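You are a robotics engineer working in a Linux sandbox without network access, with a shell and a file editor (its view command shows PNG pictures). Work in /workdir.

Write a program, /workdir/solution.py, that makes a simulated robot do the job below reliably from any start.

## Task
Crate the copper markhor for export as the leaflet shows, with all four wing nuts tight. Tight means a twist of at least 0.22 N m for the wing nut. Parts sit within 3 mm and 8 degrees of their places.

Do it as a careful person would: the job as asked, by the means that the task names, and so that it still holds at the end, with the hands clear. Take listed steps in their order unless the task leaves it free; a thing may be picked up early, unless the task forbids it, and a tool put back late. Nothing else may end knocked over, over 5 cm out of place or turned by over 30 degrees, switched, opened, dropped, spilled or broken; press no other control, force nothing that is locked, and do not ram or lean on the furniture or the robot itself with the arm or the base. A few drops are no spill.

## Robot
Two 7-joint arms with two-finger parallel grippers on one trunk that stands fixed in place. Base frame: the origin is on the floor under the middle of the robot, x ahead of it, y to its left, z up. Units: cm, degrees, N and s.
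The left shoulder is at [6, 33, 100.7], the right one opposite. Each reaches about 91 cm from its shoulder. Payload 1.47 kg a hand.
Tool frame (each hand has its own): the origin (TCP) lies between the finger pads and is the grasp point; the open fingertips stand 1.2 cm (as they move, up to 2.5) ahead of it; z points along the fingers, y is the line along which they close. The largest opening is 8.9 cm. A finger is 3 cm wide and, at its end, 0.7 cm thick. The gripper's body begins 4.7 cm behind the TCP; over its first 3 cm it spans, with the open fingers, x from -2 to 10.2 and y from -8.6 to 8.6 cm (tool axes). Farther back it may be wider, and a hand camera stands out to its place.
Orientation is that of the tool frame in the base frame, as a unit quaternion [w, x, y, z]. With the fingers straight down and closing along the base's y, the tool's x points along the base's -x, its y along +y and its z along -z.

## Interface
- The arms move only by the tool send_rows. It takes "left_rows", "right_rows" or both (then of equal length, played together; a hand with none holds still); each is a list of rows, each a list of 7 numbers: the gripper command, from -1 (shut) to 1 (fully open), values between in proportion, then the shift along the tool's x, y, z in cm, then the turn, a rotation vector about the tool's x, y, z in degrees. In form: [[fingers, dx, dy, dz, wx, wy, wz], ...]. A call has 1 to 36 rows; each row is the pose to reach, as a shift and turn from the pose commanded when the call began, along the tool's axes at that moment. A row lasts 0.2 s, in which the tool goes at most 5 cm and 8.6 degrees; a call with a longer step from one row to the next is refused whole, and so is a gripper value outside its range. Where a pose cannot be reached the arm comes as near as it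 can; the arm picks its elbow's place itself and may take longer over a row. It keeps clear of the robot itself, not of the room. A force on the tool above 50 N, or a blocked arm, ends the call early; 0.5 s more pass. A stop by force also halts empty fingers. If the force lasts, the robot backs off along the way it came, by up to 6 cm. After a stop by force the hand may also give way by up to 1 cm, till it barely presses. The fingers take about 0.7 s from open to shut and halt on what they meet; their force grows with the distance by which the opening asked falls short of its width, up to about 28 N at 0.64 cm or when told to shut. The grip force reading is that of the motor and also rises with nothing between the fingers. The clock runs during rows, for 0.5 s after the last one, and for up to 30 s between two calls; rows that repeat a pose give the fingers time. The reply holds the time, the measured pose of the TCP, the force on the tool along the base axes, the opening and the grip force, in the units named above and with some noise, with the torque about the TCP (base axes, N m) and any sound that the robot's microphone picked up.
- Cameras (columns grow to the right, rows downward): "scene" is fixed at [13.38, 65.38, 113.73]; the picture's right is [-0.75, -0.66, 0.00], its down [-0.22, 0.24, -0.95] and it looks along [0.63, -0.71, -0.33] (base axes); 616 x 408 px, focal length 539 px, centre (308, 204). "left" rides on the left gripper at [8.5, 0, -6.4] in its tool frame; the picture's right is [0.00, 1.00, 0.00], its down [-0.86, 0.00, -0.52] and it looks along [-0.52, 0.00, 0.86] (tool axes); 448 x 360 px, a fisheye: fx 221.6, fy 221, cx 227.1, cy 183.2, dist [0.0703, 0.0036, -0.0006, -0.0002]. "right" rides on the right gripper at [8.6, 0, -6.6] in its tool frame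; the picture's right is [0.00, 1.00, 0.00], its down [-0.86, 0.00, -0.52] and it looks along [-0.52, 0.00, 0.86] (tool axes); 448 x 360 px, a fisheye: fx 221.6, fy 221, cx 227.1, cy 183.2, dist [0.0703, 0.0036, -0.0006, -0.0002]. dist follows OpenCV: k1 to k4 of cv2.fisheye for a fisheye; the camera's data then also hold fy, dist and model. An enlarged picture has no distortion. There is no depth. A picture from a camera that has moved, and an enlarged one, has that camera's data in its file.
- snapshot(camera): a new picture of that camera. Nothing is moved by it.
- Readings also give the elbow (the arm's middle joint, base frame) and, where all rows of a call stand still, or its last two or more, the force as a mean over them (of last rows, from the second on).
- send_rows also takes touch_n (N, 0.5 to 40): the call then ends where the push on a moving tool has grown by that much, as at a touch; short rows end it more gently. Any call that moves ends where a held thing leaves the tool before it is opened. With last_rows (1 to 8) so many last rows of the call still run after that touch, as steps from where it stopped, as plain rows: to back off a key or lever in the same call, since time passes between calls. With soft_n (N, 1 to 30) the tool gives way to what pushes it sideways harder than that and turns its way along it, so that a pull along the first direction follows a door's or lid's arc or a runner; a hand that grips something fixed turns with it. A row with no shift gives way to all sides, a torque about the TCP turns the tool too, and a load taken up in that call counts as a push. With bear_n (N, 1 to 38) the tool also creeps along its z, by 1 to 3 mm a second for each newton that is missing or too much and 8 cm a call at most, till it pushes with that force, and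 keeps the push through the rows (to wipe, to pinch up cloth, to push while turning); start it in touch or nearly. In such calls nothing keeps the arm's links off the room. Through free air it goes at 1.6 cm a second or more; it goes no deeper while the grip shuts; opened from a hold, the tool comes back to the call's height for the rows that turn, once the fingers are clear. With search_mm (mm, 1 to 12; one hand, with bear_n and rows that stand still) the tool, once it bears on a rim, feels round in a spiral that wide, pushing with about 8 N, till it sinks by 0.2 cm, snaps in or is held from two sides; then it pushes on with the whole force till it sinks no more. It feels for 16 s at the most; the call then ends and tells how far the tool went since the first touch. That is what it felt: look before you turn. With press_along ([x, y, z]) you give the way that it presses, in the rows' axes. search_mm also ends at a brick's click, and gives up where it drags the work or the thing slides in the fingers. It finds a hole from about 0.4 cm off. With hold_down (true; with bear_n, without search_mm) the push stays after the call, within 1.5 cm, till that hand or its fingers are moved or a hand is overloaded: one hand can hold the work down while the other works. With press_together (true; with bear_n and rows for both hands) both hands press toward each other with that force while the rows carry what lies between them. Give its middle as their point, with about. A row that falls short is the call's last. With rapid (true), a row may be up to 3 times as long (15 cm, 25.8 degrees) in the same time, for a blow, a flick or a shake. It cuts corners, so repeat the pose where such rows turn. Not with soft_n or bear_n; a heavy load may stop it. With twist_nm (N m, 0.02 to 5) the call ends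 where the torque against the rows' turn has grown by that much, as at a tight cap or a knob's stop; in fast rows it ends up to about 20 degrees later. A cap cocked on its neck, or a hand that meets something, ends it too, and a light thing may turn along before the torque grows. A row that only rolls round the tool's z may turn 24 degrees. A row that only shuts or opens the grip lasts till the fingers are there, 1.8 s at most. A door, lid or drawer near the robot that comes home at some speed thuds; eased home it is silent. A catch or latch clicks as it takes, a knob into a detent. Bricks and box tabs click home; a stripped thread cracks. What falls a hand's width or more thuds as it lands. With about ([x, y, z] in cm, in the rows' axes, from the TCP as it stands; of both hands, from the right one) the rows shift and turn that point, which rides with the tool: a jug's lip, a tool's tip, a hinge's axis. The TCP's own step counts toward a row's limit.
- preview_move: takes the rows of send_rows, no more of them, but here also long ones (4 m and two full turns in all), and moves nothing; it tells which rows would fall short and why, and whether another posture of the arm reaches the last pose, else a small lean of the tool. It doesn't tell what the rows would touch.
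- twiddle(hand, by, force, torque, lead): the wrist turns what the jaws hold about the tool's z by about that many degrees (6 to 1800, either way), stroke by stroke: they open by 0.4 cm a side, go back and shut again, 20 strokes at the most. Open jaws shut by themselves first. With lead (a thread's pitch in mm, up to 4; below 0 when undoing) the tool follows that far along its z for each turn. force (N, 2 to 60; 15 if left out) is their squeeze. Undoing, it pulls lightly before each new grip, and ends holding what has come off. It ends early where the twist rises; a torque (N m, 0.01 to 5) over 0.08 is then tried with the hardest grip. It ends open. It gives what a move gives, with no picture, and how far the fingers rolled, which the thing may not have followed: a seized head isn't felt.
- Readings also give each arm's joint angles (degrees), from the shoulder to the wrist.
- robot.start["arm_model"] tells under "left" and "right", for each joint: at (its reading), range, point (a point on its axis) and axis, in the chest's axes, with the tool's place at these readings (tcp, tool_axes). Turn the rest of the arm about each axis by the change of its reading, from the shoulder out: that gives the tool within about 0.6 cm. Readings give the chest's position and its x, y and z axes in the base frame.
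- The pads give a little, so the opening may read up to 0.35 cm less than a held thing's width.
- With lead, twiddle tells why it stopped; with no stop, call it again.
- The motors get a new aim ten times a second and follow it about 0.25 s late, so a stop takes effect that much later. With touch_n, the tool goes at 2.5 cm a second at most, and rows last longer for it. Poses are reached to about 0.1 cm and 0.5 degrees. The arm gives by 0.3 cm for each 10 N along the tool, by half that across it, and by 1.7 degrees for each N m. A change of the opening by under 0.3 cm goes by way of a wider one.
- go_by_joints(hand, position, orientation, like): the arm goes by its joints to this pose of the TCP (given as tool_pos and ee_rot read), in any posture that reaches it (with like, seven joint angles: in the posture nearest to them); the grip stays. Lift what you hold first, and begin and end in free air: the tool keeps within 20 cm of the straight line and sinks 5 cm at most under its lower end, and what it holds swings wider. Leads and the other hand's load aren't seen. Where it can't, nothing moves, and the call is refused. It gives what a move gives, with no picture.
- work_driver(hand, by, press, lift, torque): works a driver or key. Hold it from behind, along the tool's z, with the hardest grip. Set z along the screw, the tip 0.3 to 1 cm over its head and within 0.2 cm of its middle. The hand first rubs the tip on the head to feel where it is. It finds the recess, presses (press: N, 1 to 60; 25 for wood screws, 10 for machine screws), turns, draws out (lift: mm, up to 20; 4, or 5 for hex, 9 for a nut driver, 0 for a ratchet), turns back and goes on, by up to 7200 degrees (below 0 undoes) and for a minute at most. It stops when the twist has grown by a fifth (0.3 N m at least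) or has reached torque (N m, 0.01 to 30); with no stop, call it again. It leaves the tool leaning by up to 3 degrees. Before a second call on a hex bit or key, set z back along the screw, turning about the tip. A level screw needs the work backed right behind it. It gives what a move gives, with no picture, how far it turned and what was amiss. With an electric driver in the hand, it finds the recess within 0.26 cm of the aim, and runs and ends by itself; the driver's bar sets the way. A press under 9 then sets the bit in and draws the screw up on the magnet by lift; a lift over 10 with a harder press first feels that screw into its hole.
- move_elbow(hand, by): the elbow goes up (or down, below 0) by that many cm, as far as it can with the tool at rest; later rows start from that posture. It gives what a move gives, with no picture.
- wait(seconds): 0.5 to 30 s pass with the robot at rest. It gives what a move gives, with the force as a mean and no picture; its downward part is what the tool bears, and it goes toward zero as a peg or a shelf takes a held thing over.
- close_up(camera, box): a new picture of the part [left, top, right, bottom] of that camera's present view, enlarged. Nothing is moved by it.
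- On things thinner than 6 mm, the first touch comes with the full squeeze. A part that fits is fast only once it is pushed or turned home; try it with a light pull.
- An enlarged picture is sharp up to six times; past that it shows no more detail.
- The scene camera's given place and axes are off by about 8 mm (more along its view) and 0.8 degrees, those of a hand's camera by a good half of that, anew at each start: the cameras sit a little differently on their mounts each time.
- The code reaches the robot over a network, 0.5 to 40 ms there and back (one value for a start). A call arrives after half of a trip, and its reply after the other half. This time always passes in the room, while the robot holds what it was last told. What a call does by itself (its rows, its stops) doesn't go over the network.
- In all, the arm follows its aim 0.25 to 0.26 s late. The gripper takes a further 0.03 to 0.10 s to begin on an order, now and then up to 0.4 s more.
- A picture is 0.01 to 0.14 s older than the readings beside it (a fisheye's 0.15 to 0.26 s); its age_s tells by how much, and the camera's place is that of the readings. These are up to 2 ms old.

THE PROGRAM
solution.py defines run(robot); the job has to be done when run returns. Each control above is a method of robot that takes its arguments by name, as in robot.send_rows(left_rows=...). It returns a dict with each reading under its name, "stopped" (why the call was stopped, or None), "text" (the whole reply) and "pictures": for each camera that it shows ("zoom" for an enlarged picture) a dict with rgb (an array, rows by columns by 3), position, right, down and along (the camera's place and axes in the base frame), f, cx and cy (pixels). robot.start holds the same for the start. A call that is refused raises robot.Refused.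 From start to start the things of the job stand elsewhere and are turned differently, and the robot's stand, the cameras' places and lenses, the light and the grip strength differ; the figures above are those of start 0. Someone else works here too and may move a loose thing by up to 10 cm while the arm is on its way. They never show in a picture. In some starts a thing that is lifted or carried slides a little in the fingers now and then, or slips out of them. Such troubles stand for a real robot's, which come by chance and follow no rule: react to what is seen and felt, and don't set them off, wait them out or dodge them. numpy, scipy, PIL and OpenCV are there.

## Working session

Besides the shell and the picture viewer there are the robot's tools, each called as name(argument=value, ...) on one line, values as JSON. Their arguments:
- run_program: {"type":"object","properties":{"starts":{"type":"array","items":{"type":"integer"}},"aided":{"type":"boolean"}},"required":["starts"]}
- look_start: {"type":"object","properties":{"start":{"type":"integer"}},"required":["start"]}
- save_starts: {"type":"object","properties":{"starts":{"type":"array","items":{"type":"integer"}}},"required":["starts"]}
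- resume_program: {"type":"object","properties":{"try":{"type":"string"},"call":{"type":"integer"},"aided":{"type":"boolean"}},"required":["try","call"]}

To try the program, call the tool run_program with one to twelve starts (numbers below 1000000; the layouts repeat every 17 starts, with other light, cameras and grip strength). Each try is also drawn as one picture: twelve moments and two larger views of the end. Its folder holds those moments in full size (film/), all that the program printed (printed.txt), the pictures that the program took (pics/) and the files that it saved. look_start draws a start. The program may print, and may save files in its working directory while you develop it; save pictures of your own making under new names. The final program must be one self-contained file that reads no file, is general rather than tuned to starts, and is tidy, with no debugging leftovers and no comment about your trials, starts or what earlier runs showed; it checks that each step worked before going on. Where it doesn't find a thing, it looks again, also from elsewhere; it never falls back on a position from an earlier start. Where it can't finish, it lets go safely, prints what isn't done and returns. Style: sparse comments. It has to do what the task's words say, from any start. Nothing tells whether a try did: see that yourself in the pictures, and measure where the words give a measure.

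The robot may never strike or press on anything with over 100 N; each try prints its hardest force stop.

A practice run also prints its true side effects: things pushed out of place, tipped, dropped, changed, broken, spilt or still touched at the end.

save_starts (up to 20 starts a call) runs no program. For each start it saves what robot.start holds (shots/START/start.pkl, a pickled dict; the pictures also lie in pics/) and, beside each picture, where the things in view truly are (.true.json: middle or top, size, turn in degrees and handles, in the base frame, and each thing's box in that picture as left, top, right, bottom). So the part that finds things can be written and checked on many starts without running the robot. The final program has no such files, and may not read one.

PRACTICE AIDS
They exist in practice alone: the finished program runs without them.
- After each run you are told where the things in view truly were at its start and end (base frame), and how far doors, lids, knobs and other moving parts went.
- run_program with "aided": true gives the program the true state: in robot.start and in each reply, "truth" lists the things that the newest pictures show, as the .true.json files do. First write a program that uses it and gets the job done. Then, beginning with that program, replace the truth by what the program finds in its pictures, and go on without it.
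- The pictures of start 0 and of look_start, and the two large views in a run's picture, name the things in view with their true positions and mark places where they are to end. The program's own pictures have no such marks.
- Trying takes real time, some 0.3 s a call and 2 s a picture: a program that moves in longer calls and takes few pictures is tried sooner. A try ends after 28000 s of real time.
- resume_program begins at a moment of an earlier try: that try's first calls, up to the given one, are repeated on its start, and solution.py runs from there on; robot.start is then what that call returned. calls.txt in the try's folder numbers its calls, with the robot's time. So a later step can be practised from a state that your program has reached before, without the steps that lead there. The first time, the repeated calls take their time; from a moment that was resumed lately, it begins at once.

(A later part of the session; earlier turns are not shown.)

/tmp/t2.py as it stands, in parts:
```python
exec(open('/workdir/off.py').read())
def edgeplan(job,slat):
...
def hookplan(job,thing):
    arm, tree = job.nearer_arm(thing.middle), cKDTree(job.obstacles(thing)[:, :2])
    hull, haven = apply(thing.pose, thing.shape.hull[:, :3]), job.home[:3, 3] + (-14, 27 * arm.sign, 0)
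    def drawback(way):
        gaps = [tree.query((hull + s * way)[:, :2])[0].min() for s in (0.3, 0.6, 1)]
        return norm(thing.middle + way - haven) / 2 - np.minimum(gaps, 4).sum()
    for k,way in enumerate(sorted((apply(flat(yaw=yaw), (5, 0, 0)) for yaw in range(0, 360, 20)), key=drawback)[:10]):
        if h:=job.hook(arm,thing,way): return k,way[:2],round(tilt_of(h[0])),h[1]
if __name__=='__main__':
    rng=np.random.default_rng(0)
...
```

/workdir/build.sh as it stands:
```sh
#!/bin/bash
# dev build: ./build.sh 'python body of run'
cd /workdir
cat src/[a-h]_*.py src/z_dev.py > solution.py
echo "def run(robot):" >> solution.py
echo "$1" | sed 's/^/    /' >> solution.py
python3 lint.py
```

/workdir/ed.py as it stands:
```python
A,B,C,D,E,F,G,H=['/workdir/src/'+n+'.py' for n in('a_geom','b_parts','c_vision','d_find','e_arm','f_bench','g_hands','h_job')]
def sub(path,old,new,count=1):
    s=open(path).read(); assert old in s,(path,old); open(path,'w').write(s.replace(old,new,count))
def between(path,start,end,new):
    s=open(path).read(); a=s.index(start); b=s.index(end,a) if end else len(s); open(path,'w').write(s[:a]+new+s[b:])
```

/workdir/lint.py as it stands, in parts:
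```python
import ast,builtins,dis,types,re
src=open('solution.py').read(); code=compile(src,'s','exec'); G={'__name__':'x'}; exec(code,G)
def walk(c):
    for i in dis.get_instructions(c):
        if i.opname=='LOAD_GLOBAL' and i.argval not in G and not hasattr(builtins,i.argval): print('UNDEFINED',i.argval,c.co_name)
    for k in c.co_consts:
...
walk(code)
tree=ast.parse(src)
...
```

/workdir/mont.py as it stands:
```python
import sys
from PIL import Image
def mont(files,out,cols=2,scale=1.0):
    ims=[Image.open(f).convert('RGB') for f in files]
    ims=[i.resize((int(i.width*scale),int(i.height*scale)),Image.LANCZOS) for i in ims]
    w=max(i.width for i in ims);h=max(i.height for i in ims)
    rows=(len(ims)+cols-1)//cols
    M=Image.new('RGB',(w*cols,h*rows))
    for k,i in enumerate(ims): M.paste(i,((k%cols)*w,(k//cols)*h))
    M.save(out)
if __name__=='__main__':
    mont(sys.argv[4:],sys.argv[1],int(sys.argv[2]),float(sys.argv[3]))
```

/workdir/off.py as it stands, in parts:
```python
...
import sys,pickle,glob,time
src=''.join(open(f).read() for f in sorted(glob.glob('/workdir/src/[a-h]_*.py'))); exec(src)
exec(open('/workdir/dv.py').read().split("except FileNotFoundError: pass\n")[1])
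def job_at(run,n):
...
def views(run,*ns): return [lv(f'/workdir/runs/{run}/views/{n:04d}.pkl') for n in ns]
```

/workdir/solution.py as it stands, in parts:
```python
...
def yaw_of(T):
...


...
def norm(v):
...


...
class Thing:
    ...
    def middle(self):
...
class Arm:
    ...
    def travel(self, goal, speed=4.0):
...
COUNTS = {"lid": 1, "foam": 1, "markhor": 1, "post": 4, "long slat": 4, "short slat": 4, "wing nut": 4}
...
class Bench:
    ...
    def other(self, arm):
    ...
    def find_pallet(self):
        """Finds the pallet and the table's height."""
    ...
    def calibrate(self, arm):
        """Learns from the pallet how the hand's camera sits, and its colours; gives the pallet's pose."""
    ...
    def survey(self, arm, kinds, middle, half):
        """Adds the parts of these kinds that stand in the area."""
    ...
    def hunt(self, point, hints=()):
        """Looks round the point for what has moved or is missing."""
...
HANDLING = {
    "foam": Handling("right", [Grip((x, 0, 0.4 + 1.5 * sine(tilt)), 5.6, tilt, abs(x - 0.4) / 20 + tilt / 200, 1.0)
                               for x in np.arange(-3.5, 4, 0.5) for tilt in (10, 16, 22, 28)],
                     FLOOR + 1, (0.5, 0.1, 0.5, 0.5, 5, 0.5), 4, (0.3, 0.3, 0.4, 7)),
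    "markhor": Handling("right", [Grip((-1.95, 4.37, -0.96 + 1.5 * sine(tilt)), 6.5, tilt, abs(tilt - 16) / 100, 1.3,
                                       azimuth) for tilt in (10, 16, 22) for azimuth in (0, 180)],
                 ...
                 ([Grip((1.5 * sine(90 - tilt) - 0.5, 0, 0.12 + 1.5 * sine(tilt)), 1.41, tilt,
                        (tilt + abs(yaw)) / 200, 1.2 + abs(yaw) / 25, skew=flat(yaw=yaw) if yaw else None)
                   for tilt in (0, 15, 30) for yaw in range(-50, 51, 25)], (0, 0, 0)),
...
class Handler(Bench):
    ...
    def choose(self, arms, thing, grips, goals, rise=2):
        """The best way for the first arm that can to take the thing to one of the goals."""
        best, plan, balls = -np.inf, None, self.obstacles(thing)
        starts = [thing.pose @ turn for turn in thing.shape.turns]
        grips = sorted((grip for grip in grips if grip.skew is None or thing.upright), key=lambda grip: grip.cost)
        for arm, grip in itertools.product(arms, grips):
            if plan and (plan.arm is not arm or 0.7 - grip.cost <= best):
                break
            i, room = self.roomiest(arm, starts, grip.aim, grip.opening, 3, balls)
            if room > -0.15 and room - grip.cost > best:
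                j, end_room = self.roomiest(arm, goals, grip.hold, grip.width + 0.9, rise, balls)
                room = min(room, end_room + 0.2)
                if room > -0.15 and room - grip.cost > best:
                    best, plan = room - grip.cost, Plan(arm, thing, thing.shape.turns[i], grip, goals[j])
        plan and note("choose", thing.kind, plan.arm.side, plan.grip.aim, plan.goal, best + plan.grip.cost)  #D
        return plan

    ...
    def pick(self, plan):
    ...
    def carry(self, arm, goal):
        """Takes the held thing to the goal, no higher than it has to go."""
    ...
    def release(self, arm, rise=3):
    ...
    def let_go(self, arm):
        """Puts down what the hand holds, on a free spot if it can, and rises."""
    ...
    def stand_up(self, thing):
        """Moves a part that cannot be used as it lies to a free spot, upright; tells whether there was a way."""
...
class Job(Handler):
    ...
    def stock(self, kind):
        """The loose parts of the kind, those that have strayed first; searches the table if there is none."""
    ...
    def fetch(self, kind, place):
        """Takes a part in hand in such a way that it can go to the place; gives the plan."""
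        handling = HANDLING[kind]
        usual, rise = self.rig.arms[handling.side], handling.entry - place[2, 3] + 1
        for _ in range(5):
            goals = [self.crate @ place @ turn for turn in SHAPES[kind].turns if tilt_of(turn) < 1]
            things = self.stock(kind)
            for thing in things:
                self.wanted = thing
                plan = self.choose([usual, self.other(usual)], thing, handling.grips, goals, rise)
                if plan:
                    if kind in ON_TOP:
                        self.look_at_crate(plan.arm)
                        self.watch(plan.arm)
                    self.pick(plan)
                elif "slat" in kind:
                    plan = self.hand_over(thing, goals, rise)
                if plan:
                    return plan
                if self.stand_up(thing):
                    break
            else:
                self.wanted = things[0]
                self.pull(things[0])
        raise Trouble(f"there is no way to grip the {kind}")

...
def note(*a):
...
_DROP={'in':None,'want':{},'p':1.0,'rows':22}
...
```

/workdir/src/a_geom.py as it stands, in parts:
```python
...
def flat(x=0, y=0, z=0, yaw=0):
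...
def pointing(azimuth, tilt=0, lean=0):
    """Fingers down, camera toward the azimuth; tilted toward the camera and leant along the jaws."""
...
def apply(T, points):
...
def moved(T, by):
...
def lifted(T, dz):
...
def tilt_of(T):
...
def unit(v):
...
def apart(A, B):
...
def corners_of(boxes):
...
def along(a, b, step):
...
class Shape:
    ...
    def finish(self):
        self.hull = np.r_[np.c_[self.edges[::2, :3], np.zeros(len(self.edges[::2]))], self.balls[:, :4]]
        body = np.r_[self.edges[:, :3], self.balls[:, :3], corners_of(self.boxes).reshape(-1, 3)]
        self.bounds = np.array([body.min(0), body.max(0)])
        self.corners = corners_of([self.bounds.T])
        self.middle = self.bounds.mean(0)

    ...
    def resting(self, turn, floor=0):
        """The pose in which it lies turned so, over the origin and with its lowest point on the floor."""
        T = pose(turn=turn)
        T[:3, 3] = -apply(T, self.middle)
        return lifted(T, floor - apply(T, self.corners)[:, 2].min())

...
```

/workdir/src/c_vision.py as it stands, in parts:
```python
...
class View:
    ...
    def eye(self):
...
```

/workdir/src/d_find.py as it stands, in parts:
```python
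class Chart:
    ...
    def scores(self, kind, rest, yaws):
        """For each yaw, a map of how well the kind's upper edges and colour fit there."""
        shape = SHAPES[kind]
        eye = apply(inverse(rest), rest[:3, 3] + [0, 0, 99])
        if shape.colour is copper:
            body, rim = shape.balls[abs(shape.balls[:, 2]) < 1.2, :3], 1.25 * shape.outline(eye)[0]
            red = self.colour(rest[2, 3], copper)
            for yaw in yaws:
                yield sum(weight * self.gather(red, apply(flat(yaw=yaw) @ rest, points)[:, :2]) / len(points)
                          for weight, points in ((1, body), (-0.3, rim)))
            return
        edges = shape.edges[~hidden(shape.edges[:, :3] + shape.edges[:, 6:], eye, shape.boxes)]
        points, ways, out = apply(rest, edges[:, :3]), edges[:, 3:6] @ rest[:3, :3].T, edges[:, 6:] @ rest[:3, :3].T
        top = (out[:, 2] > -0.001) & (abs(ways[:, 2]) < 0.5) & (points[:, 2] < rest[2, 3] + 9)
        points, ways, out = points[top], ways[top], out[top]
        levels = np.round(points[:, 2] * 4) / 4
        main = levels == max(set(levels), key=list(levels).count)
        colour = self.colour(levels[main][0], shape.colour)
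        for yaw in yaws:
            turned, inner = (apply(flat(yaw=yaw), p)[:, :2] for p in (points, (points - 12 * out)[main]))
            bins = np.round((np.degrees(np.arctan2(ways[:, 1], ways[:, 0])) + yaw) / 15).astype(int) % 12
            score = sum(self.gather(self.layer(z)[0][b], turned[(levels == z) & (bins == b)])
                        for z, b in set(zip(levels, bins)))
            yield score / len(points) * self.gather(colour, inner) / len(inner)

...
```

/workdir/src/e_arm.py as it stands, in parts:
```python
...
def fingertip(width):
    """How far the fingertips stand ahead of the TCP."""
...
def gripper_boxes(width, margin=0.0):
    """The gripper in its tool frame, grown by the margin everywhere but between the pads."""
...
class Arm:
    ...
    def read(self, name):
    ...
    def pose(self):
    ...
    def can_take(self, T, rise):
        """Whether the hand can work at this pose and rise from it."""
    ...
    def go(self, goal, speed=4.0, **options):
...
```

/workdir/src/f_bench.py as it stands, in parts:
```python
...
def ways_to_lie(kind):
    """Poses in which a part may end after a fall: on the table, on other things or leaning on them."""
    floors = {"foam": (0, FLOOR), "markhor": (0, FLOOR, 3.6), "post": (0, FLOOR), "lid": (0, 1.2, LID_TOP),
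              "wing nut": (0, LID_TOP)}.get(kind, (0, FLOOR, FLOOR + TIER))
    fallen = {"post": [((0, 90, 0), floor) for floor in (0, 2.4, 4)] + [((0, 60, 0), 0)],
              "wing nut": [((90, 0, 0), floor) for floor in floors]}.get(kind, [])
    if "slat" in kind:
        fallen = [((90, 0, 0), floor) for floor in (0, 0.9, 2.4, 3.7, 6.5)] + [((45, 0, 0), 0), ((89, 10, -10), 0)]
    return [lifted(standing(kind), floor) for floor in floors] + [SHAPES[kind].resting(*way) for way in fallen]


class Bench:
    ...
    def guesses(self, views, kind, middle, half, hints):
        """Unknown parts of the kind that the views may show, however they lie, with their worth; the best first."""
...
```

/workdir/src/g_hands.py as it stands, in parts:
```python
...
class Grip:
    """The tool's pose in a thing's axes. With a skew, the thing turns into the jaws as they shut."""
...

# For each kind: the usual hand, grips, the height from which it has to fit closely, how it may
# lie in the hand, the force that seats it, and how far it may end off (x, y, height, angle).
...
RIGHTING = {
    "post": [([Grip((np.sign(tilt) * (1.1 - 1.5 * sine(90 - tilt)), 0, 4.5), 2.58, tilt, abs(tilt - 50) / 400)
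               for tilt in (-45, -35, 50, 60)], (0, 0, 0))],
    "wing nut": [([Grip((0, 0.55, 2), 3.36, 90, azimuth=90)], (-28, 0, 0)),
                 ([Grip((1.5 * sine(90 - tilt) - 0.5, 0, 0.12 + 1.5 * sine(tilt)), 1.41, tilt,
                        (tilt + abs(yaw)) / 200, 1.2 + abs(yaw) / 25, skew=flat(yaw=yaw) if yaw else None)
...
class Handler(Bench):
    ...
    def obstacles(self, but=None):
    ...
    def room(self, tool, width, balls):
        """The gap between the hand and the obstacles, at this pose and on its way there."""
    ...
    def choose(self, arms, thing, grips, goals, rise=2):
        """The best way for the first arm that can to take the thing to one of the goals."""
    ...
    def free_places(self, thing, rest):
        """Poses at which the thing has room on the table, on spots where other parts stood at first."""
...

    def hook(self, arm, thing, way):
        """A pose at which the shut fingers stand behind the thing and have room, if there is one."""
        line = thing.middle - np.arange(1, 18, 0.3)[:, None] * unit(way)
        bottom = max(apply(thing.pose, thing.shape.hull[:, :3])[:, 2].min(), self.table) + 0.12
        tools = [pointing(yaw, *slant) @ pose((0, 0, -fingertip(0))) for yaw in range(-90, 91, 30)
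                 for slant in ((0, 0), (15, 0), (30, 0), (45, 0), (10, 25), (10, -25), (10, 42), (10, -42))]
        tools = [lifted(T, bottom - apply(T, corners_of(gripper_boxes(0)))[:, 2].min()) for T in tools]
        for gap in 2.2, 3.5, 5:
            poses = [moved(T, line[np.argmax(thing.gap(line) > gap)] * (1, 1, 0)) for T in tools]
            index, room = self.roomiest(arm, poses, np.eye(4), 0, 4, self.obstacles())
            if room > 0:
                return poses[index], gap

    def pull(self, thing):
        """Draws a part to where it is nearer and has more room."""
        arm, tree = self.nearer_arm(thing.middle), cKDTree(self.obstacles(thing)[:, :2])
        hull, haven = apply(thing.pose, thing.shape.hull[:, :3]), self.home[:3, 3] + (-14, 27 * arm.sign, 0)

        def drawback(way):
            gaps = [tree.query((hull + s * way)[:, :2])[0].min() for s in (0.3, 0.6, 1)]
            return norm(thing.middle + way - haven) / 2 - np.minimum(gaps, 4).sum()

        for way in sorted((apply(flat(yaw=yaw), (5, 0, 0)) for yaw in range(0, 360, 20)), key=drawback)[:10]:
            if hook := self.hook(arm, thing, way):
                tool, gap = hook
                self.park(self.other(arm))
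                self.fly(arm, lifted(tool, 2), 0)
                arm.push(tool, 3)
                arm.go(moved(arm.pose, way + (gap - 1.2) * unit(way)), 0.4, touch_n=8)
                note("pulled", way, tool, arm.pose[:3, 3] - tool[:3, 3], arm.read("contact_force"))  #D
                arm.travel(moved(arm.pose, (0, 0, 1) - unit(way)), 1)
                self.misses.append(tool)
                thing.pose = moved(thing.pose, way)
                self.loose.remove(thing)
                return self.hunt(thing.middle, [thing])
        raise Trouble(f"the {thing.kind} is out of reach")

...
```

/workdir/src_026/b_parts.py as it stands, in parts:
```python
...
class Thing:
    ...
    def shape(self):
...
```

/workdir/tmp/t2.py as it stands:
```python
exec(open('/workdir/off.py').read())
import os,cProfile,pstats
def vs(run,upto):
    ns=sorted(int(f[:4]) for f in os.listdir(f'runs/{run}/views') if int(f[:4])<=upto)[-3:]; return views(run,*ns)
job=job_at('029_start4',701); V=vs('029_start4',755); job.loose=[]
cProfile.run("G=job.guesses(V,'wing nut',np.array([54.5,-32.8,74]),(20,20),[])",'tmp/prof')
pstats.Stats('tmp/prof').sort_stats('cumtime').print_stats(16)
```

```bash
cd /workdir && cat > /tmp/e3.py <<'EOF'
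import sys; sys.path.insert(0,'/workdir')
from ed import *
sub(A,'''        body = np.r_[self.edges[:, :3], self.balls[:, :3], corners_of(self.boxes).reshape(-1, 3)]
        self.bounds = np.array([body.min(0), body.max(0)])''','''        self.body = np.r_[self.edges[:, :3], self.balls[:, :3], corners_of(self.boxes).reshape(-1, 3)]
        self.bounds = np.array([self.body.min(0), self.body.max(0)])''')
sub(A,"floor - apply(T, self.corners)[:, 2].min())","floor - apply(T, self.body)[:, 2].min())")
sub(F,'''"wing nut": [((90, 0, 0), floor) for floor in floors]}''','''"wing nut": [((tilt, 0, 0), floor) for tilt in (90, 122) for floor in floors]}''')
sub(G,'''# For each kind: the usual''','''def wing_grips(tilts):
    """Grips across the wing tips of a nut that lies on its side."""
    return [Grip(apply(flat(0, 0, 1.1, roll) @ pose(turn=(tilt - 90, 0, 0)), (0, 0.62 - (tilt - 90) / 150, 0.9)),
                 3.3, tilt, azimuth=90 + roll) for tilt in tilts for roll in range(-20, 21, 5)]


# For each kind: the usual''')
sub(G,'''    "wing nut": [([Grip((0, 0.55, 2), 3.36, 90, azimuth=90)], (-28, 0, 0)),
''','''    "wing nut": [(wing_grips([90]), (-28, 0, 0)),
                 (wing_grips([106, 114, 122]), (-88, 0, 0)),
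''')
between(G,'    def hook(self','    def pull(self','''    def hook(self, arm, thing, way):
        """A pose with the shut fingers behind the thing, and a free stroke that takes it along the way."""
        line = thing.middle - np.arange(1, 18, 0.3)[:, None] * unit(way)
        bottom = max(apply(thing.pose, thing.shape.body)[:, 2].min(), self.table) + 0.12
        everything, others = self.obstacles(), self.obstacles(thing)
        slants = (0, 0), (15, 0), (30, 0), (10, 25), (10, -25), (45, 0), (10, 42), (10, -42)
        for gap, slant, yaw in itertools.product((2.2, 3.5, 5), slants, (0, 30, -30, 60, -60, 90, -90)):
            tool = moved(pointing(yaw, *slant), line[np.argmax(thing.gap(line) > gap)]) @ pose((0, 0, -fingertip(0)))
            tool = lifted(tool, bottom - apply(tool, corners_of(gripper_boxes(0)))[:, 2].min())
            stroke = way + (gap - 1.2) * unit(way)
            if (arm.can_take(tool, 4) and all(apart(tool, miss) > 1 for miss in self.misses)
                    and self.room(tool, 0, everything) > 0.1
                    and all(self.room(moved(tool, step), 0, others) > 0.1 for step in along((0, 0, 0), stroke, 1))):
                return tool, stroke

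''')
sub(G,"tool, gap = hook","tool, stroke = hook")
sub(G,"arm.go(moved(arm.pose, way + (gap - 1.2) * unit(way)), 0.4, touch_n=8)","arm.go(moved(arm.pose, stroke), 0.4, touch_n=8)")
EOF
python3 /tmp/e3.py && cat > /tmp/t3.py <<'EOF'
exec(open('/workdir/off.py').read())
exec(open('/tmp/t2.py').read().split("if __name__")[0].split("\n",1)[1].replace("round(tilt_of(h[0])),h[1]","round(tilt_of(h[0])),h[1].round(1)"))
job=job_at('032_start11',1164)
t=job.loose[0]; t0=time.time(); print(hookplan(job,t),time.time()-t0)
def right(t):
    for k,(grips,lean) in enumerate(RIGHTING['wing nut']):
        p=job.choose([job.right,job.left],t,grips,job.free_places(t,t.shape.resting(lean)))
        if p:
            T=t.pose@p.turn@p.grip.aim; return k,round(tilt_of(T)),round(apply(T,corners_of(gripper_boxes(p.grip.opening)))[:,2].min()-job.table,2),round(tilt_of(p.goal@p.grip.hold))
print(right(t))
job.loose=[]
for ns in (1079,1082,1085),(1665,1668,1671),(1721,1724,1727),(1858,1861,1864),(1992,1995,1998),(1884,1887,1890),(1806,1809,1812):
    V=views('032_start11',*ns); c=np.array([73.6,-19.4,74.6]) 
    v=V[0]; c=v.eye+v.pose[:3,2]*(74.6-v.eye[2])/v.pose[2,2]
    G=job.guesses(V,'wing nut',c,(5.5,5.5),[])
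    w,t=G[0]; print(ns,[(round(w,2),round(tilt_of(t.pose))) for w,t in G[:5]],t.middle,round(np.degrees(np.arcsin(t.pose[2,0]))),right(t))
EOF
python3 /tmp/t3.py
```

```text
(2, array([-3.83, -3.21]), 150, array([-4.6, -3.9,  0. ])) 2.5119595527648926
(1, 175, np.float64(0.27), 154)Traceback (most recent call last):
  File "/tmp/t3.py", line 15, in <module>
    G=job.guesses(V,'wing nut',c,(5.5,5.5),[])
  File "<string>", line 995, in guesses
  File "<string>", line 993, in <genexpr>
  File "<string>", line 552, in candidates
  File "<string>", line 535, in scores
ValueError: max() iterable argument is empty
```

```bash
cd /workdir && sed -i 's/out\[:, 2\] > -0.001/out[:, 2] > -0.012/' src/d_find.py && python3 /tmp/t3.py
```

```text
(2, array([-3.83, -3.21]), 150, array([-4.6, -3.9,  0. ])) 2.236330986022949
(1, 175, np.float64(0.27), 154)
(1079, 1082, 1085) [(np.float64(0.86), 107), (np.float64(0.85), 123), (np.float64(0.74), 118), (np.float64(0.67), 115), (np.float64(0.65), 9)] [ 73.57 -19.46  74.63] 2 (1, 173, np.float64(0.26), 154)
(1665, 1668, 1671) [(np.float64(0.92), 89), (np.float64(0.87), 90), (np.float64(0.82), 110), (np.float64(0.57), 12), (np.float64(0.51), 10)] [ 60.73 -35.63  74.62] 19 (0, 171, np.float64(-0.15), 118)
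(1721, 1724, 1727) [(np.float64(0.87), 88), (np.float64(0.86), 89), (np.float64(0.83), 107), (np.float64(0.48), 6), (np.float64(0.47), 4)] [ 62.63 -33.31  74.66] 19 (0, 171, np.float64(-0.11), 118)
(1858, 1861, 1864) [(np.float64(0.88), 122), (np.float64(0.87), 106), (np.float64(0.57), 6), (np.float64(0.44), 1), (np.float64(0.43), 20)] [ 63.62 -35.33  74.57] 0 (1, 180, np.float64(0.34), 146)
(1992, 1995, 1998) [(np.float64(0.88), 120), (np.float64(0.77), 99), (np.float64(0.61), 117), (np.float64(0.55), 89), (np.float64(0.38), 115)] [ 64.83 -31.18  74.55] -2 (1, 177, np.float64(0.23), 146)
(1884, 1887, 1890) [(np.float64(0.86), 82), (np.float64(0.85), 110), (np.float64(0.55), 10), (np.float64(0.53), 9), (np.float64(0.52), 91)] [ 62.13 -32.68  74.76] 12 (0, 171, np.float64(0.27), 118)
(1806, 1809, 1812) [(np.float64(0.92), 89), (np.float64(0.85), 109), (np.float64(0.8), 89), (np.float64(0.6), 9), (np.float64(0.48), 3)] [ 60.77 -35.16  74.68] 18 (0, 172, np.float64(-0.05), 118)
```

```bash
cd /workdir && cat > /tmp/e4.py <<'EOF'
import sys; sys.path.insert(0,'/workdir')
from ed import *
between(G,'    return [Grip(apply(flat(0, 0, 1.1, roll)','# For each kind: the usual','''    return [Grip(apply(pose((0, 0, 1.1), (tilt - 90, 0, 0)), (0, 0.62 - (tilt - 90) / 150, 0.9)), 3.3, tilt,
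                 azimuth=90, skew=flat(yaw=roll)) for tilt in tilts for roll in range(-20, 21, 5)]


''')
sub(G,'''        grips = sorted((grip for grip in grips if grip.skew is None or thing.upright), key=lambda grip: grip.cost)
        for arm, grip in itertools.product(arms, grips):''','''        for arm, grip in itertools.product(arms, sorted(grips, key=lambda grip: grip.cost)):''')
sub(G,"skew=flat(yaw=yaw) if yaw else None)","skew=flat(yaw=yaw))")
sub(H,'''                plan = self.choose([usual, self.other(usual)], thing, handling.grips, goals, rise)''','''                grips = [grip for grip in handling.grips if grip.skew is None or thing.upright]
                plan = self.choose([usual, self.other(usual)], thing, grips, goals, rise)''')
EOF
python3 /tmp/e4.py; python3 /tmp/t3.py
cat > src/x_nut.py <<'EOF'
def nut_test(job,cycles):
    j=job; j.find_pallet(); j.crate=j.home=j.calibrate(j.right); j.table=j.crate[2,3]; m=j.crate[:2,3]
    j.survey(j.right,("foam","markhor"),m+(-15,0),(14,24)); j.survey(j.right,("lid","wing nut"),m+(-3,-28),(24,22))
    j.spots=[t.middle[:2] for t in j.loose if t.kind=='wing nut']
    for k in COUNTS: COUNTS[k]=sum(t.kind==k for t in j.loose)
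    arm=j.right; rng=_DROP['rng']; nut=min(j.stock('wing nut'),key=lambda t:norm(t.middle[:2]-(58,-33))); home=nut.pose
    others=[t for t in j.loose if t is not nut]
    def refind(p,h):
        for t in list(j.loose):
            if t not in others: j.loose.remove(t)
        j.hunt(p,[h]); return next(t for t in j.loose if t not in others and t.kind=='wing nut')
    for c in range(cycles):
        plan=j.choose([arm],nut,HANDLING['wing nut'].grips,[home@u for u in nut.shape.turns])
        j.pick(plan); j.carry(arm,lifted(flat(*home[:3,3],rng.uniform(-60,60)+yaw_of(plan.goal)),4))
        L=arm.load; s=rng.choice([-1,1])
        arm.travel(L@pose(turn=(s*50,0,0))@arm.hold); j.release(arm); note('TIPPED',c,nut.pose)
        nut=refind(nut.middle,nut)
        for a in range(7):
            if nut.upright: break
            try:
                if not j.stand_up(nut): j.pull(nut)
                nut=next(t for t in j.loose if t not in others and t.kind=='wing nut')
            except (Trouble,StopIteration) as t:
                note('TROUBLE',t); j.let_go(arm); nut=refind(nut.middle,nut)
        note('== cycle',c,'attempts',a,nut.upright,int(_time.time()-_T0))
        if not nut.upright or _time.time()-_T0>900: break
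EOF
./build.sh "job=make_job(robot); dev(lambda: nut_test(job,8)); job.stand_clear()"; cat src/x_nut.py >> solution.py
```

```text
(2, array([-3.83, -3.21]), 150, array([-4.6, -3.9,  0. ])) 2.220898151397705
(1, 175, np.float64(0.27), 154)
(1079, 1082, 1085) [(np.float64(0.86), 107), (np.float64(0.85), 123), (np.float64(0.74), 118), (np.float64(0.67), 115), (np.float64(0.65), 9)] [ 73.57 -19.46  74.63] 2 (1, 173, np.float64(0.26), 154)
(1665, 1668, 1671) [(np.float64(0.92), 89), (np.float64(0.87), 90), (np.float64(0.82), 110), (np.float64(0.57), 12), (np.float64(0.51), 10)] [ 60.73 -35.63  74.62] 19 (0, 179, np.float64(0.25), 118)
(1721, 1724, 1727) [(np.float64(0.87), 88), (np.float64(0.86), 89), (np.float64(0.83), 107), (np.float64(0.48), 6), (np.float64(0.47), 4)] [ 62.63 -33.31  74.66] 19 (0, 178, np.float64(0.29), 118)
(1858, 1861, 1864) [(np.float64(0.88), 122), (np.float64(0.87), 106), (np.float64(0.57), 6), (np.float64(0.44), 1), (np.float64(0.43), 20)] [ 63.62 -35.33  74.57] 0 (1, 180, np.float64(0.34), 146)
(1992, 1995, 1998) [(np.float64(0.88), 120), (np.float64(0.77), 99), (np.float64(0.61), 117), (np.float64(0.55), 89), (np.float64(0.38), 115)] [ 64.83 -31.18  74.55] -2 (1, 177, np.float64(0.23), 146)
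(1884, 1887, 1890) [(np.float64(0.86), 82), (np.float64(0.85), 110), (np.float64(0.55), 10), (np.float64(0.53), 9), (np.float64(0.52), 91)] [ 62.13 -32.68  74.76] 12 (0, 171, np.float64(0.27), 118)
(1806, 1809, 1812) [(np.float64(0.92), 89), (np.float64(0.85), 109), (np.float64(0.8), 89), (np.float64(0.6), 9), (np.float64(0.48), 3)] [ 60.77 -35.16  74.68] 18 (0, 178, np.float64(0.28), 118)
UNDEFINED nut_test <lambda>
```

run_program(starts=[11,12])

```text
start 11: the program ran to its end; ended at 248 s after 162 calls; force stops 0; side effects: none; picture: runs/033_start11/film.png
truly, at the start (base frame, cm): foam bed middle [58.2, 2.5, 75.6], turned -71.0 degrees; copper markhor miniature middle [59.8, -14.1, 76.0], turned 5.0 degrees; grooved post middle [57.0, 18.5, 77.7], turned -109.0 degrees; grooved post middle [71.1, 13.3, 77.7], turned -99.0 degrees; grooved post middle [68.0, 19.0, 77.7], turned -63.0 degrees; grooved post middle [58.3, 11.2, 77.7], turned -102.0 degrees; long slat middle [73.5, 25.0, 75.8], turned -90.0 degrees; long slat middle [77.1, 28.9, 75.8], turned -89.0 degrees; long slat middle [87.3, 25.5, 75.8], turned -86.0 degrees; long slat middle [84.0, 25.0, 75.8], turned -90.0 degrees; short slat middle [56.0, 31.5, 75.8], turned -90.0 degrees; short slat middle [59.5, 31.5, 75.8], turned -90.0 degrees; short slat middle [63.0, 31.5, 75.8], turned -90.0 degrees; short slat middle [66.5, 31.5, 75.8], turned -90.0 degrees; crate lid middle [74.4, -40.0, 75.2], turned -88.0 degrees; wing nut middle [57.6, -25.8, 74.9], turned -69.0 degrees
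truly, at the end (base frame, cm): foam bed middle [58.2, 2.5, 75.6], turned -71.0 degrees; copper markhor miniature middle [59.8, -14.1, 76.0], turned 5.0 degrees; grooved post middle [57.0, 18.5, 77.7], turned -109.0 degrees; grooved post middle [71.1, 13.3, 77.7], turned -99.0 degrees; grooved post middle [68.0, 19.0, 77.7], turned -63.0 degrees; grooved post middle [58.3, 11.2, 77.7], turned -102.0 degrees; long slat middle [73.5, 25.0, 75.8], turned -90.0 degrees; long slat middle [77.1, 28.9, 75.8], turned -89.0 degrees; long slat middle [87.3, 25.5, 75.8], turned -86.0 degrees; long slat middle [84.0, 25.0, 75.8], turned -90.0 degrees; short slat middle [56.0, 31.5, 75.8], turned -90.0 degrees; short slat middle [59.5, 31.5, 75.8], turned -90.0 degrees; short slat middle [63.0, 31.5, 75.8], turned -90.0 degrees; short slat middle [66.5, 31.5, 75.8], turned -90.0 degrees; crate lid middle [74.4, -40.0, 75.2], turned -88.0 degrees; wing nut middle [57.6, -25.8, 74.9], turned -69.0 degrees
FAILED the right arm did not get where it was sent

start 12: the program ran to its end; ended at 303 s after 183 calls; force stops 0; side effects: none; picture: runs/033_start12/film.png
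truly, at the start (base frame, cm): foam bed middle [58.4, 5.4, 75.6], turned -85.0 degrees; copper markhor miniature middle [56.2, -7.9, 76.0], turned 0.0 degrees; grooved post middle [52.4, 15.0, 77.7], turned -85.0 degrees; grooved post middle [71.9, 12.8, 77.7], turned -82.0 degrees; grooved post middle [65.8, 19.2, 77.7], turned -106.0 degrees; grooved post middle [65.6, 12.4, 77.7], turned -97.0 degrees; long slat middle [70.4, 24.5, 75.8], turned -95.0 degrees; long slat middle [77.0, 25.0, 75.8], turned -90.0 degrees; long slat middle [80.5, 25.0, 75.8], turned -90.0 degrees; long slat middle [83.9, 28.6, 75.8], turned -91.0 degrees; short slat middle [56.0, 31.5, 75.8], turned -90.0 degrees; short slat middle [59.5, 31.5, 75.8], turned -90.0 degrees; short slat middle [63.0, 31.5, 75.8], turned -90.0 degrees; short slat middle [66.5, 31.5, 75.8], turned -90.0 degrees; crate lid middle [77.8, -30.5, 75.2], turned -70.0 degrees; wing nut middle [57.0, -25.5, 74.9], turned -115.0 degrees
truly, at the end (base frame, cm): foam bed middle [58.4, 5.4, 75.6], turned -85.0 degrees; copper markhor miniature middle [56.2, -7.9, 76.0], turned 0.0 degrees; grooved post middle [52.4, 15.0, 77.7], turned -85.0 degrees; grooved post middle [71.9, 12.8, 77.7], turned -82.0 degrees; grooved post middle [65.8, 19.2, 77.7], turned -106.0 degrees; grooved post middle [65.6, 12.4, 77.7], turned -97.0 degrees; long slat middle [70.4, 24.5, 75.8], turned -95.0 degrees; long slat middle [77.0, 25.0, 75.8], turned -90.0 degrees; long slat middle [80.5, 25.0, 75.8], turned -90.0 degrees; long slat middle [83.9, 28.6, 75.8], turned -91.0 degrees; short slat middle [56.0, 31.5, 75.8], turned -90.0 degrees; short slat middle [59.5, 31.5, 75.8], turned -90.0 degrees; short slat middle [63.0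, 31.5, 75.8], turned -90.0 degrees; short slat middle [66.5, 31.5, 75.8], turned -90.0 degrees; crate lid middle [77.8, -30.5, 75.2], turned -70.0 degrees; wing nut middle [57.0, -25.5, 74.9], turned -115.0 degrees
FAILED cannot unpack non-iterable NoneType object
```

```bash
cd /workdir && for s in 11 12; do echo == $s; sed -n '9,200p' runs/033_start$s/notes.txt | cut -c1-170; tail -12 runs/033_start$s/trace.txt; done
```

```text
== 11
39 found wing nut 0.57 0.47 <73.56 -20.29 73.78|0.0 0.0 56.2>
39 choose wing nut right <0.00 0.00 2.85|180.0 0.0 0.0> <57.97 -34.72 73.53|0.0 0.0 82.9> 0.18
44 check wing nut 0.96 <-0.21 0.03 0.00|0.0 0.0 0.2>
47 gripped wing nut 1.41 <0.14 0.04 -0.12|0.2 -0.0 0.3> [-0.30 -0.40 -0.90]
52 TIPPED 0 <57.76 -34.80 77.70|-32.9 -48.4 103.3>
63 guess wing nut 0.65 [59.05 -34.28 74.45] 89.61
77 examine wing nut 0.87 [59.15 -34.24 74.60] 102.50
77 choose wing nut right <-0.54 -2.03 1.43|-66.6 -51.1 -88.3> <57.09 -34.72 74.39|-67.8 67.8 -70.2> 0.34
83 check wing nut 0.91 <0.21 0.19 -0.21|0.1 -5.1 0.2>
87 gripped wing nut 3.37 <0.12 0.10 -0.20|-0.4 -0.0 0.1> [-1.10 -0.40 6.00]
108 examine wing nut 0.89 [58.12 -34.80 74.67] 89.43
108 choose wing nut right <-0.62 -1.71 2.00|-83.7 -58.6 -83.7> <57.76 -34.36 74.01|-9.8 36.4 -146.1> 0.44
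114 check wing nut 0.94 <0.00 0.09 -0.02|-0.0 1.5 0.0>
118 gripped wing nut 3.35 <-0.01 -0.28 -0.10|0.3 -0.3 -0.5> [-1.60 0.50 4.90]
140 examine wing nut 0.96 [57.48 -34.09 74.90] 0.95
140 == cycle 0 attempts 2 True 155
140 choose wing nut right <0.00 0.00 2.85|180.0 0.0 0.0> <57.97 -34.72 73.53|0.0 0.0 82.9> 0.37
146 check wing nut 0.97 <-0.01 0.02 0.00|0.0 -0.0 -0.0>
151 gripped wing nut 1.39 <0.09 0.03 -0.10|-0.1 -0.3 -0.0> [0.40 -0.30 0.00]
154   ~ out of reach
154 FAILED Trouble the right arm did not get where it was sent
  File "solution.py", line 1883, in <lambda>
    job=make_job(robot); dev(lambda: nut_test(job,8)); job.stand_clear()
                                     ~~~~~~~~^^^^^^^
  File "solution.py", line 1899, in nut_test
    arm.travel(L@pose(turn=(s*50,0,0))@arm.hold); j.release(arm); note('TIPPED',c,nut.pose)
    ~~~~~~~~~~^^^^^^^^^^^^^^^^^^^^^^^^^^^^^^^^^^
  File "solution.py", line 728, in travel
    self.arrived(goal)
    ~~~~~~~~~~~~^^^^^^
  File "solution.py", line 724, in arrived
    raise Trouble(f"the {self.side} arm did not get where it was sent")
<run_path>.Trouble: the right arm did not get where it was sent
== 12
39 found wing nut 0.35 0.44 <73.18 -48.00 73.57|0.0 0.0 93.0>
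39 choose wing nut right <0.00 0.00 2.85|180.0 0.0 0.0> <53.52 -28.86 73.77|0.0 0.0 -80.3> 0.41
44 check wing nut 0.98 <-0.20 -0.31 0.00|0.0 0.0 -3.1>
47 gripped wing nut 1.40 <-0.07 0.01 -0.02|-0.2 -0.0 -0.3> [0.80 -0.20 0.50]
53 TIPPED 0 <53.57 -28.92 77.80|-25.5 56.2 -121.1>
64 guess wing nut 0.79 [52.34 -27.60 74.40] 94.89
78 examine wing nut 0.89 [52.36 -27.60 74.65] 91.57
78 choose wing nut right <-0.62 -1.71 2.00|-83.7 -58.6 -83.7> <53.72 -28.51 74.01|-9.8 -36.4 146.1> -0.14
84 check wing nut 0.94 <-0.02 0.09 0.01|0.3 0.8 0.0>
88 gripped wing nut 1.31 <-0.19 0.38 -0.55|-0.8 -0.4 -0.0> [0.60 0.20 8.30]
90 TROUBLE the wing nut was not gripped
101 guess wing nut 0.70 [55.47 -30.61 74.37] 109.97
115 examine wing nut 0.87 [55.47 -30.60 74.55] 112.34
115 choose wing nut right <-0.00 -2.10 1.43|-57.4 -57.4 -76.1> <52.75 -29.30 74.38|-79.2 45.7 -47.3> 0.08
121 check wing nut 0.99 <-0.01 0.19 -0.09|-0.0 0.2 -0.1>
124 gripped wing nut 3.43 <0.05 0.02 -0.51|-0.1 0.0 0.1> [-0.50 1.20 2.80]
146 examine wing nut 0.87 [53.28 -28.70 74.72] 89.50
146 choose wing nut right <0.62 -1.71 2.00|-54.3 -77.6 -54.3> <53.72 -28.51 74.01|-9.8 -36.4 146.1> 0.36
152 check wing nut 0.94 <-0.07 0.21 -0.04|-0.1 -0.4 -0.0>
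155 gripped wing nut 3.30 <0.00 0.03 -0.16|0.2 -0.0 -0.0> [-0.60 -0.30 5.10]
178 examine wing nut 0.96 [54.49 -27.27 74.91] 1.20
178 == cycle 0 attempts 3 True 217
178 FAILED TypeError cannot unpack non-iterable NoneType object
    j.pick(plan); j.carry(arm,lifted(flat(*home[:3,3],rng.uniform(-60,60)+yaw_of(plan.goal)),4))
    ~~~~~~^^^^^^
  File "solution.py", line 1278, in pick
    self.grasp(plan)
    ~~~~~~~~~~^^^^^^
  File "solution.py", line 1877, in _grasp2
    _grasp(self,plan); k=plan.thing.kind
    ~~~~~~^^^^^^^^^^^
  File "solution.py", line 1258, in grasp
    arm, thing, turn, grip, _ = plan
    ^^^^^^^^^^^^^^^^^^^^^^^^^
TypeError: cannot unpack non-iterable NoneType object
```

```bash
cd /workdir && sed -n '274,276p;344,380p' runs/032_start11/notes.txt | grep -v shares | cut -c1-170; ls runs/032_start11/show | grep -E "^0(53[5-9]|54[0-1]|67[5-9]|68[0-2])"; python3 mont.py /tmp/m.png 2 1.3 $(ls runs/032_start11/show/* | grep -E "/0(53[5-9]|54[0-1]|67[5-9]|68[0-2])"); grep -h "gripped .* slat 0\.[56]" runs/02[89]*/notes.txt runs/03[012]*/notes.txt | awk '{gsub(/[<\[\]]/," "); split($0,a," "); y=a[7]; if (y<-0.25||y>0.25) print}'; grep -h "gripped .* slat 0\.[56]" runs/02[89]*/notes.txt runs/03[012]*/notes.txt | wc -l
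```

```text
532 choose short slat left <2.40 0.00 4.17|180.0 0.0 0.0> <57.37 -14.33 76.10|-0.0 -0.0 -179.6> 0.67
538 check short slat 0.83 <-0.17 -0.55 -0.01|0.0 0.0 0.6>
542 gripped short slat 0.60 <0.00 -0.42 -0.22|0.9 -0.1 0.5> [8.20 -0.50 0.20]
674 choose long slat left <4.90 -0.61 4.07|-160.0 -0.0 -0.0> <50.89 -5.01 79.77|0.0 0.0 -89.3> 0.67
680 check long slat 0.92 <0.02 -0.01 -0.01|0.0 0.0 -0.1>
683 gripped long slat 0.65 <0.15 0.39 0.09|-0.9 -0.1 -0.0> [-6.10 1.10 1.90]
689 crate left 0.68 <57.11 -5.00 73.89|0.0 0.0 0.9>
690 crate right 0.87 <57.11 -5.22 74.00|-0.2 -0.1 0.7>
692 sight long slat 0.74 <0.76 -0.14 1.01|0.5 3.5 0.4>
696 swept <-0.02 -0.01 -0.44|-0.1 -2.9 0.2> [0.40 -1.20 0.20]
698 crate right 0.87 <56.79 -4.45 73.89|0.0 0.0 -0.7>
700 sight long slat 0.91 <-0.36 -0.17 -1.33|0.3 -10.7 0.0>
700 ends [-8.67 -0.04 -3.80 8.05 -0.06 0.23]
706 crate left 0.74 <56.80 -4.31 73.92|0.0 0.0 -1.2>
707 crate right 0.82 <56.73 -4.56 74.03|-0.1 -0.1 -1.3>
709 sight long slat 0.92 <-0.07 -0.07 0.10|0.7 0.3 0.2>
712 swept <-0.06 0.00 -1.64|-0.2 0.1 0.2> [0.20 -0.20 -0.20]
714 crate right 0.85 <56.80 -4.31 73.92|0.0 0.0 -1.2>
716 sight long slat 0.90 <0.70 -0.14 0.02|-0.2 0.6 0.0>
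716 ends [-7.95 -0.08 -1.51 9.25 -0.07 -1.72]
717 down <-0.01 0.02 -0.01|0.1 0.2 0.0> [-0.40 0.40 0.20]
721 crate left 0.71 <56.77 -4.31 73.89|0.0 0.0 -1.2>
722 crate right 0.83 <56.80 -4.51 74.00|-0.1 -0.1 -1.4>
724 sight long slat 0.99 <-0.02 0.04 -0.14|1.1 -0.2 0.1>
724   off long slat [0.03 0.04 0.15 1.12]
724 == 11 built; real 942 s, clock 1101
724 choose long slat left <4.90 0.72 4.02|156.0 0.0 0.0> <63.12 -4.45 79.79|0.0 0.0 88.8> 0.67
0538_shortslat_l.jpg
0680_longslat_l.jpg
928 gripped long slat 0.63  0.12 -0.37 -0.03|1.0 -0.2 -0.2>  -9.30 -0.50 2.50 
613 gripped long slat 0.64  0.02 -0.57 0.03|1.0 -0.1 0.3>  -13.50 0.10 2.70 
512 gripped long slat 0.60  -0.08 -0.41 0.06|0.5 0.1 0.1>  -3.20 0.70 0.80 
467 gripped long slat 0.64  0.08 -0.52 -0.05|1.1 0.4 0.2>  -14.40 0.50 3.50 
926 gripped long slat 0.63  0.12 0.53 0.10|-1.1 -0.2 0.3>  -12.30 1.40 1.60 
542 gripped short slat 0.60  0.00 -0.42 -0.22|0.9 -0.1 0.5>  8.20 -0.50 0.20 
683 gripped long slat 0.65  0.15 0.39 0.09|-0.9 -0.1 -0.0>  -6.10 1.10 1.90 
94
```

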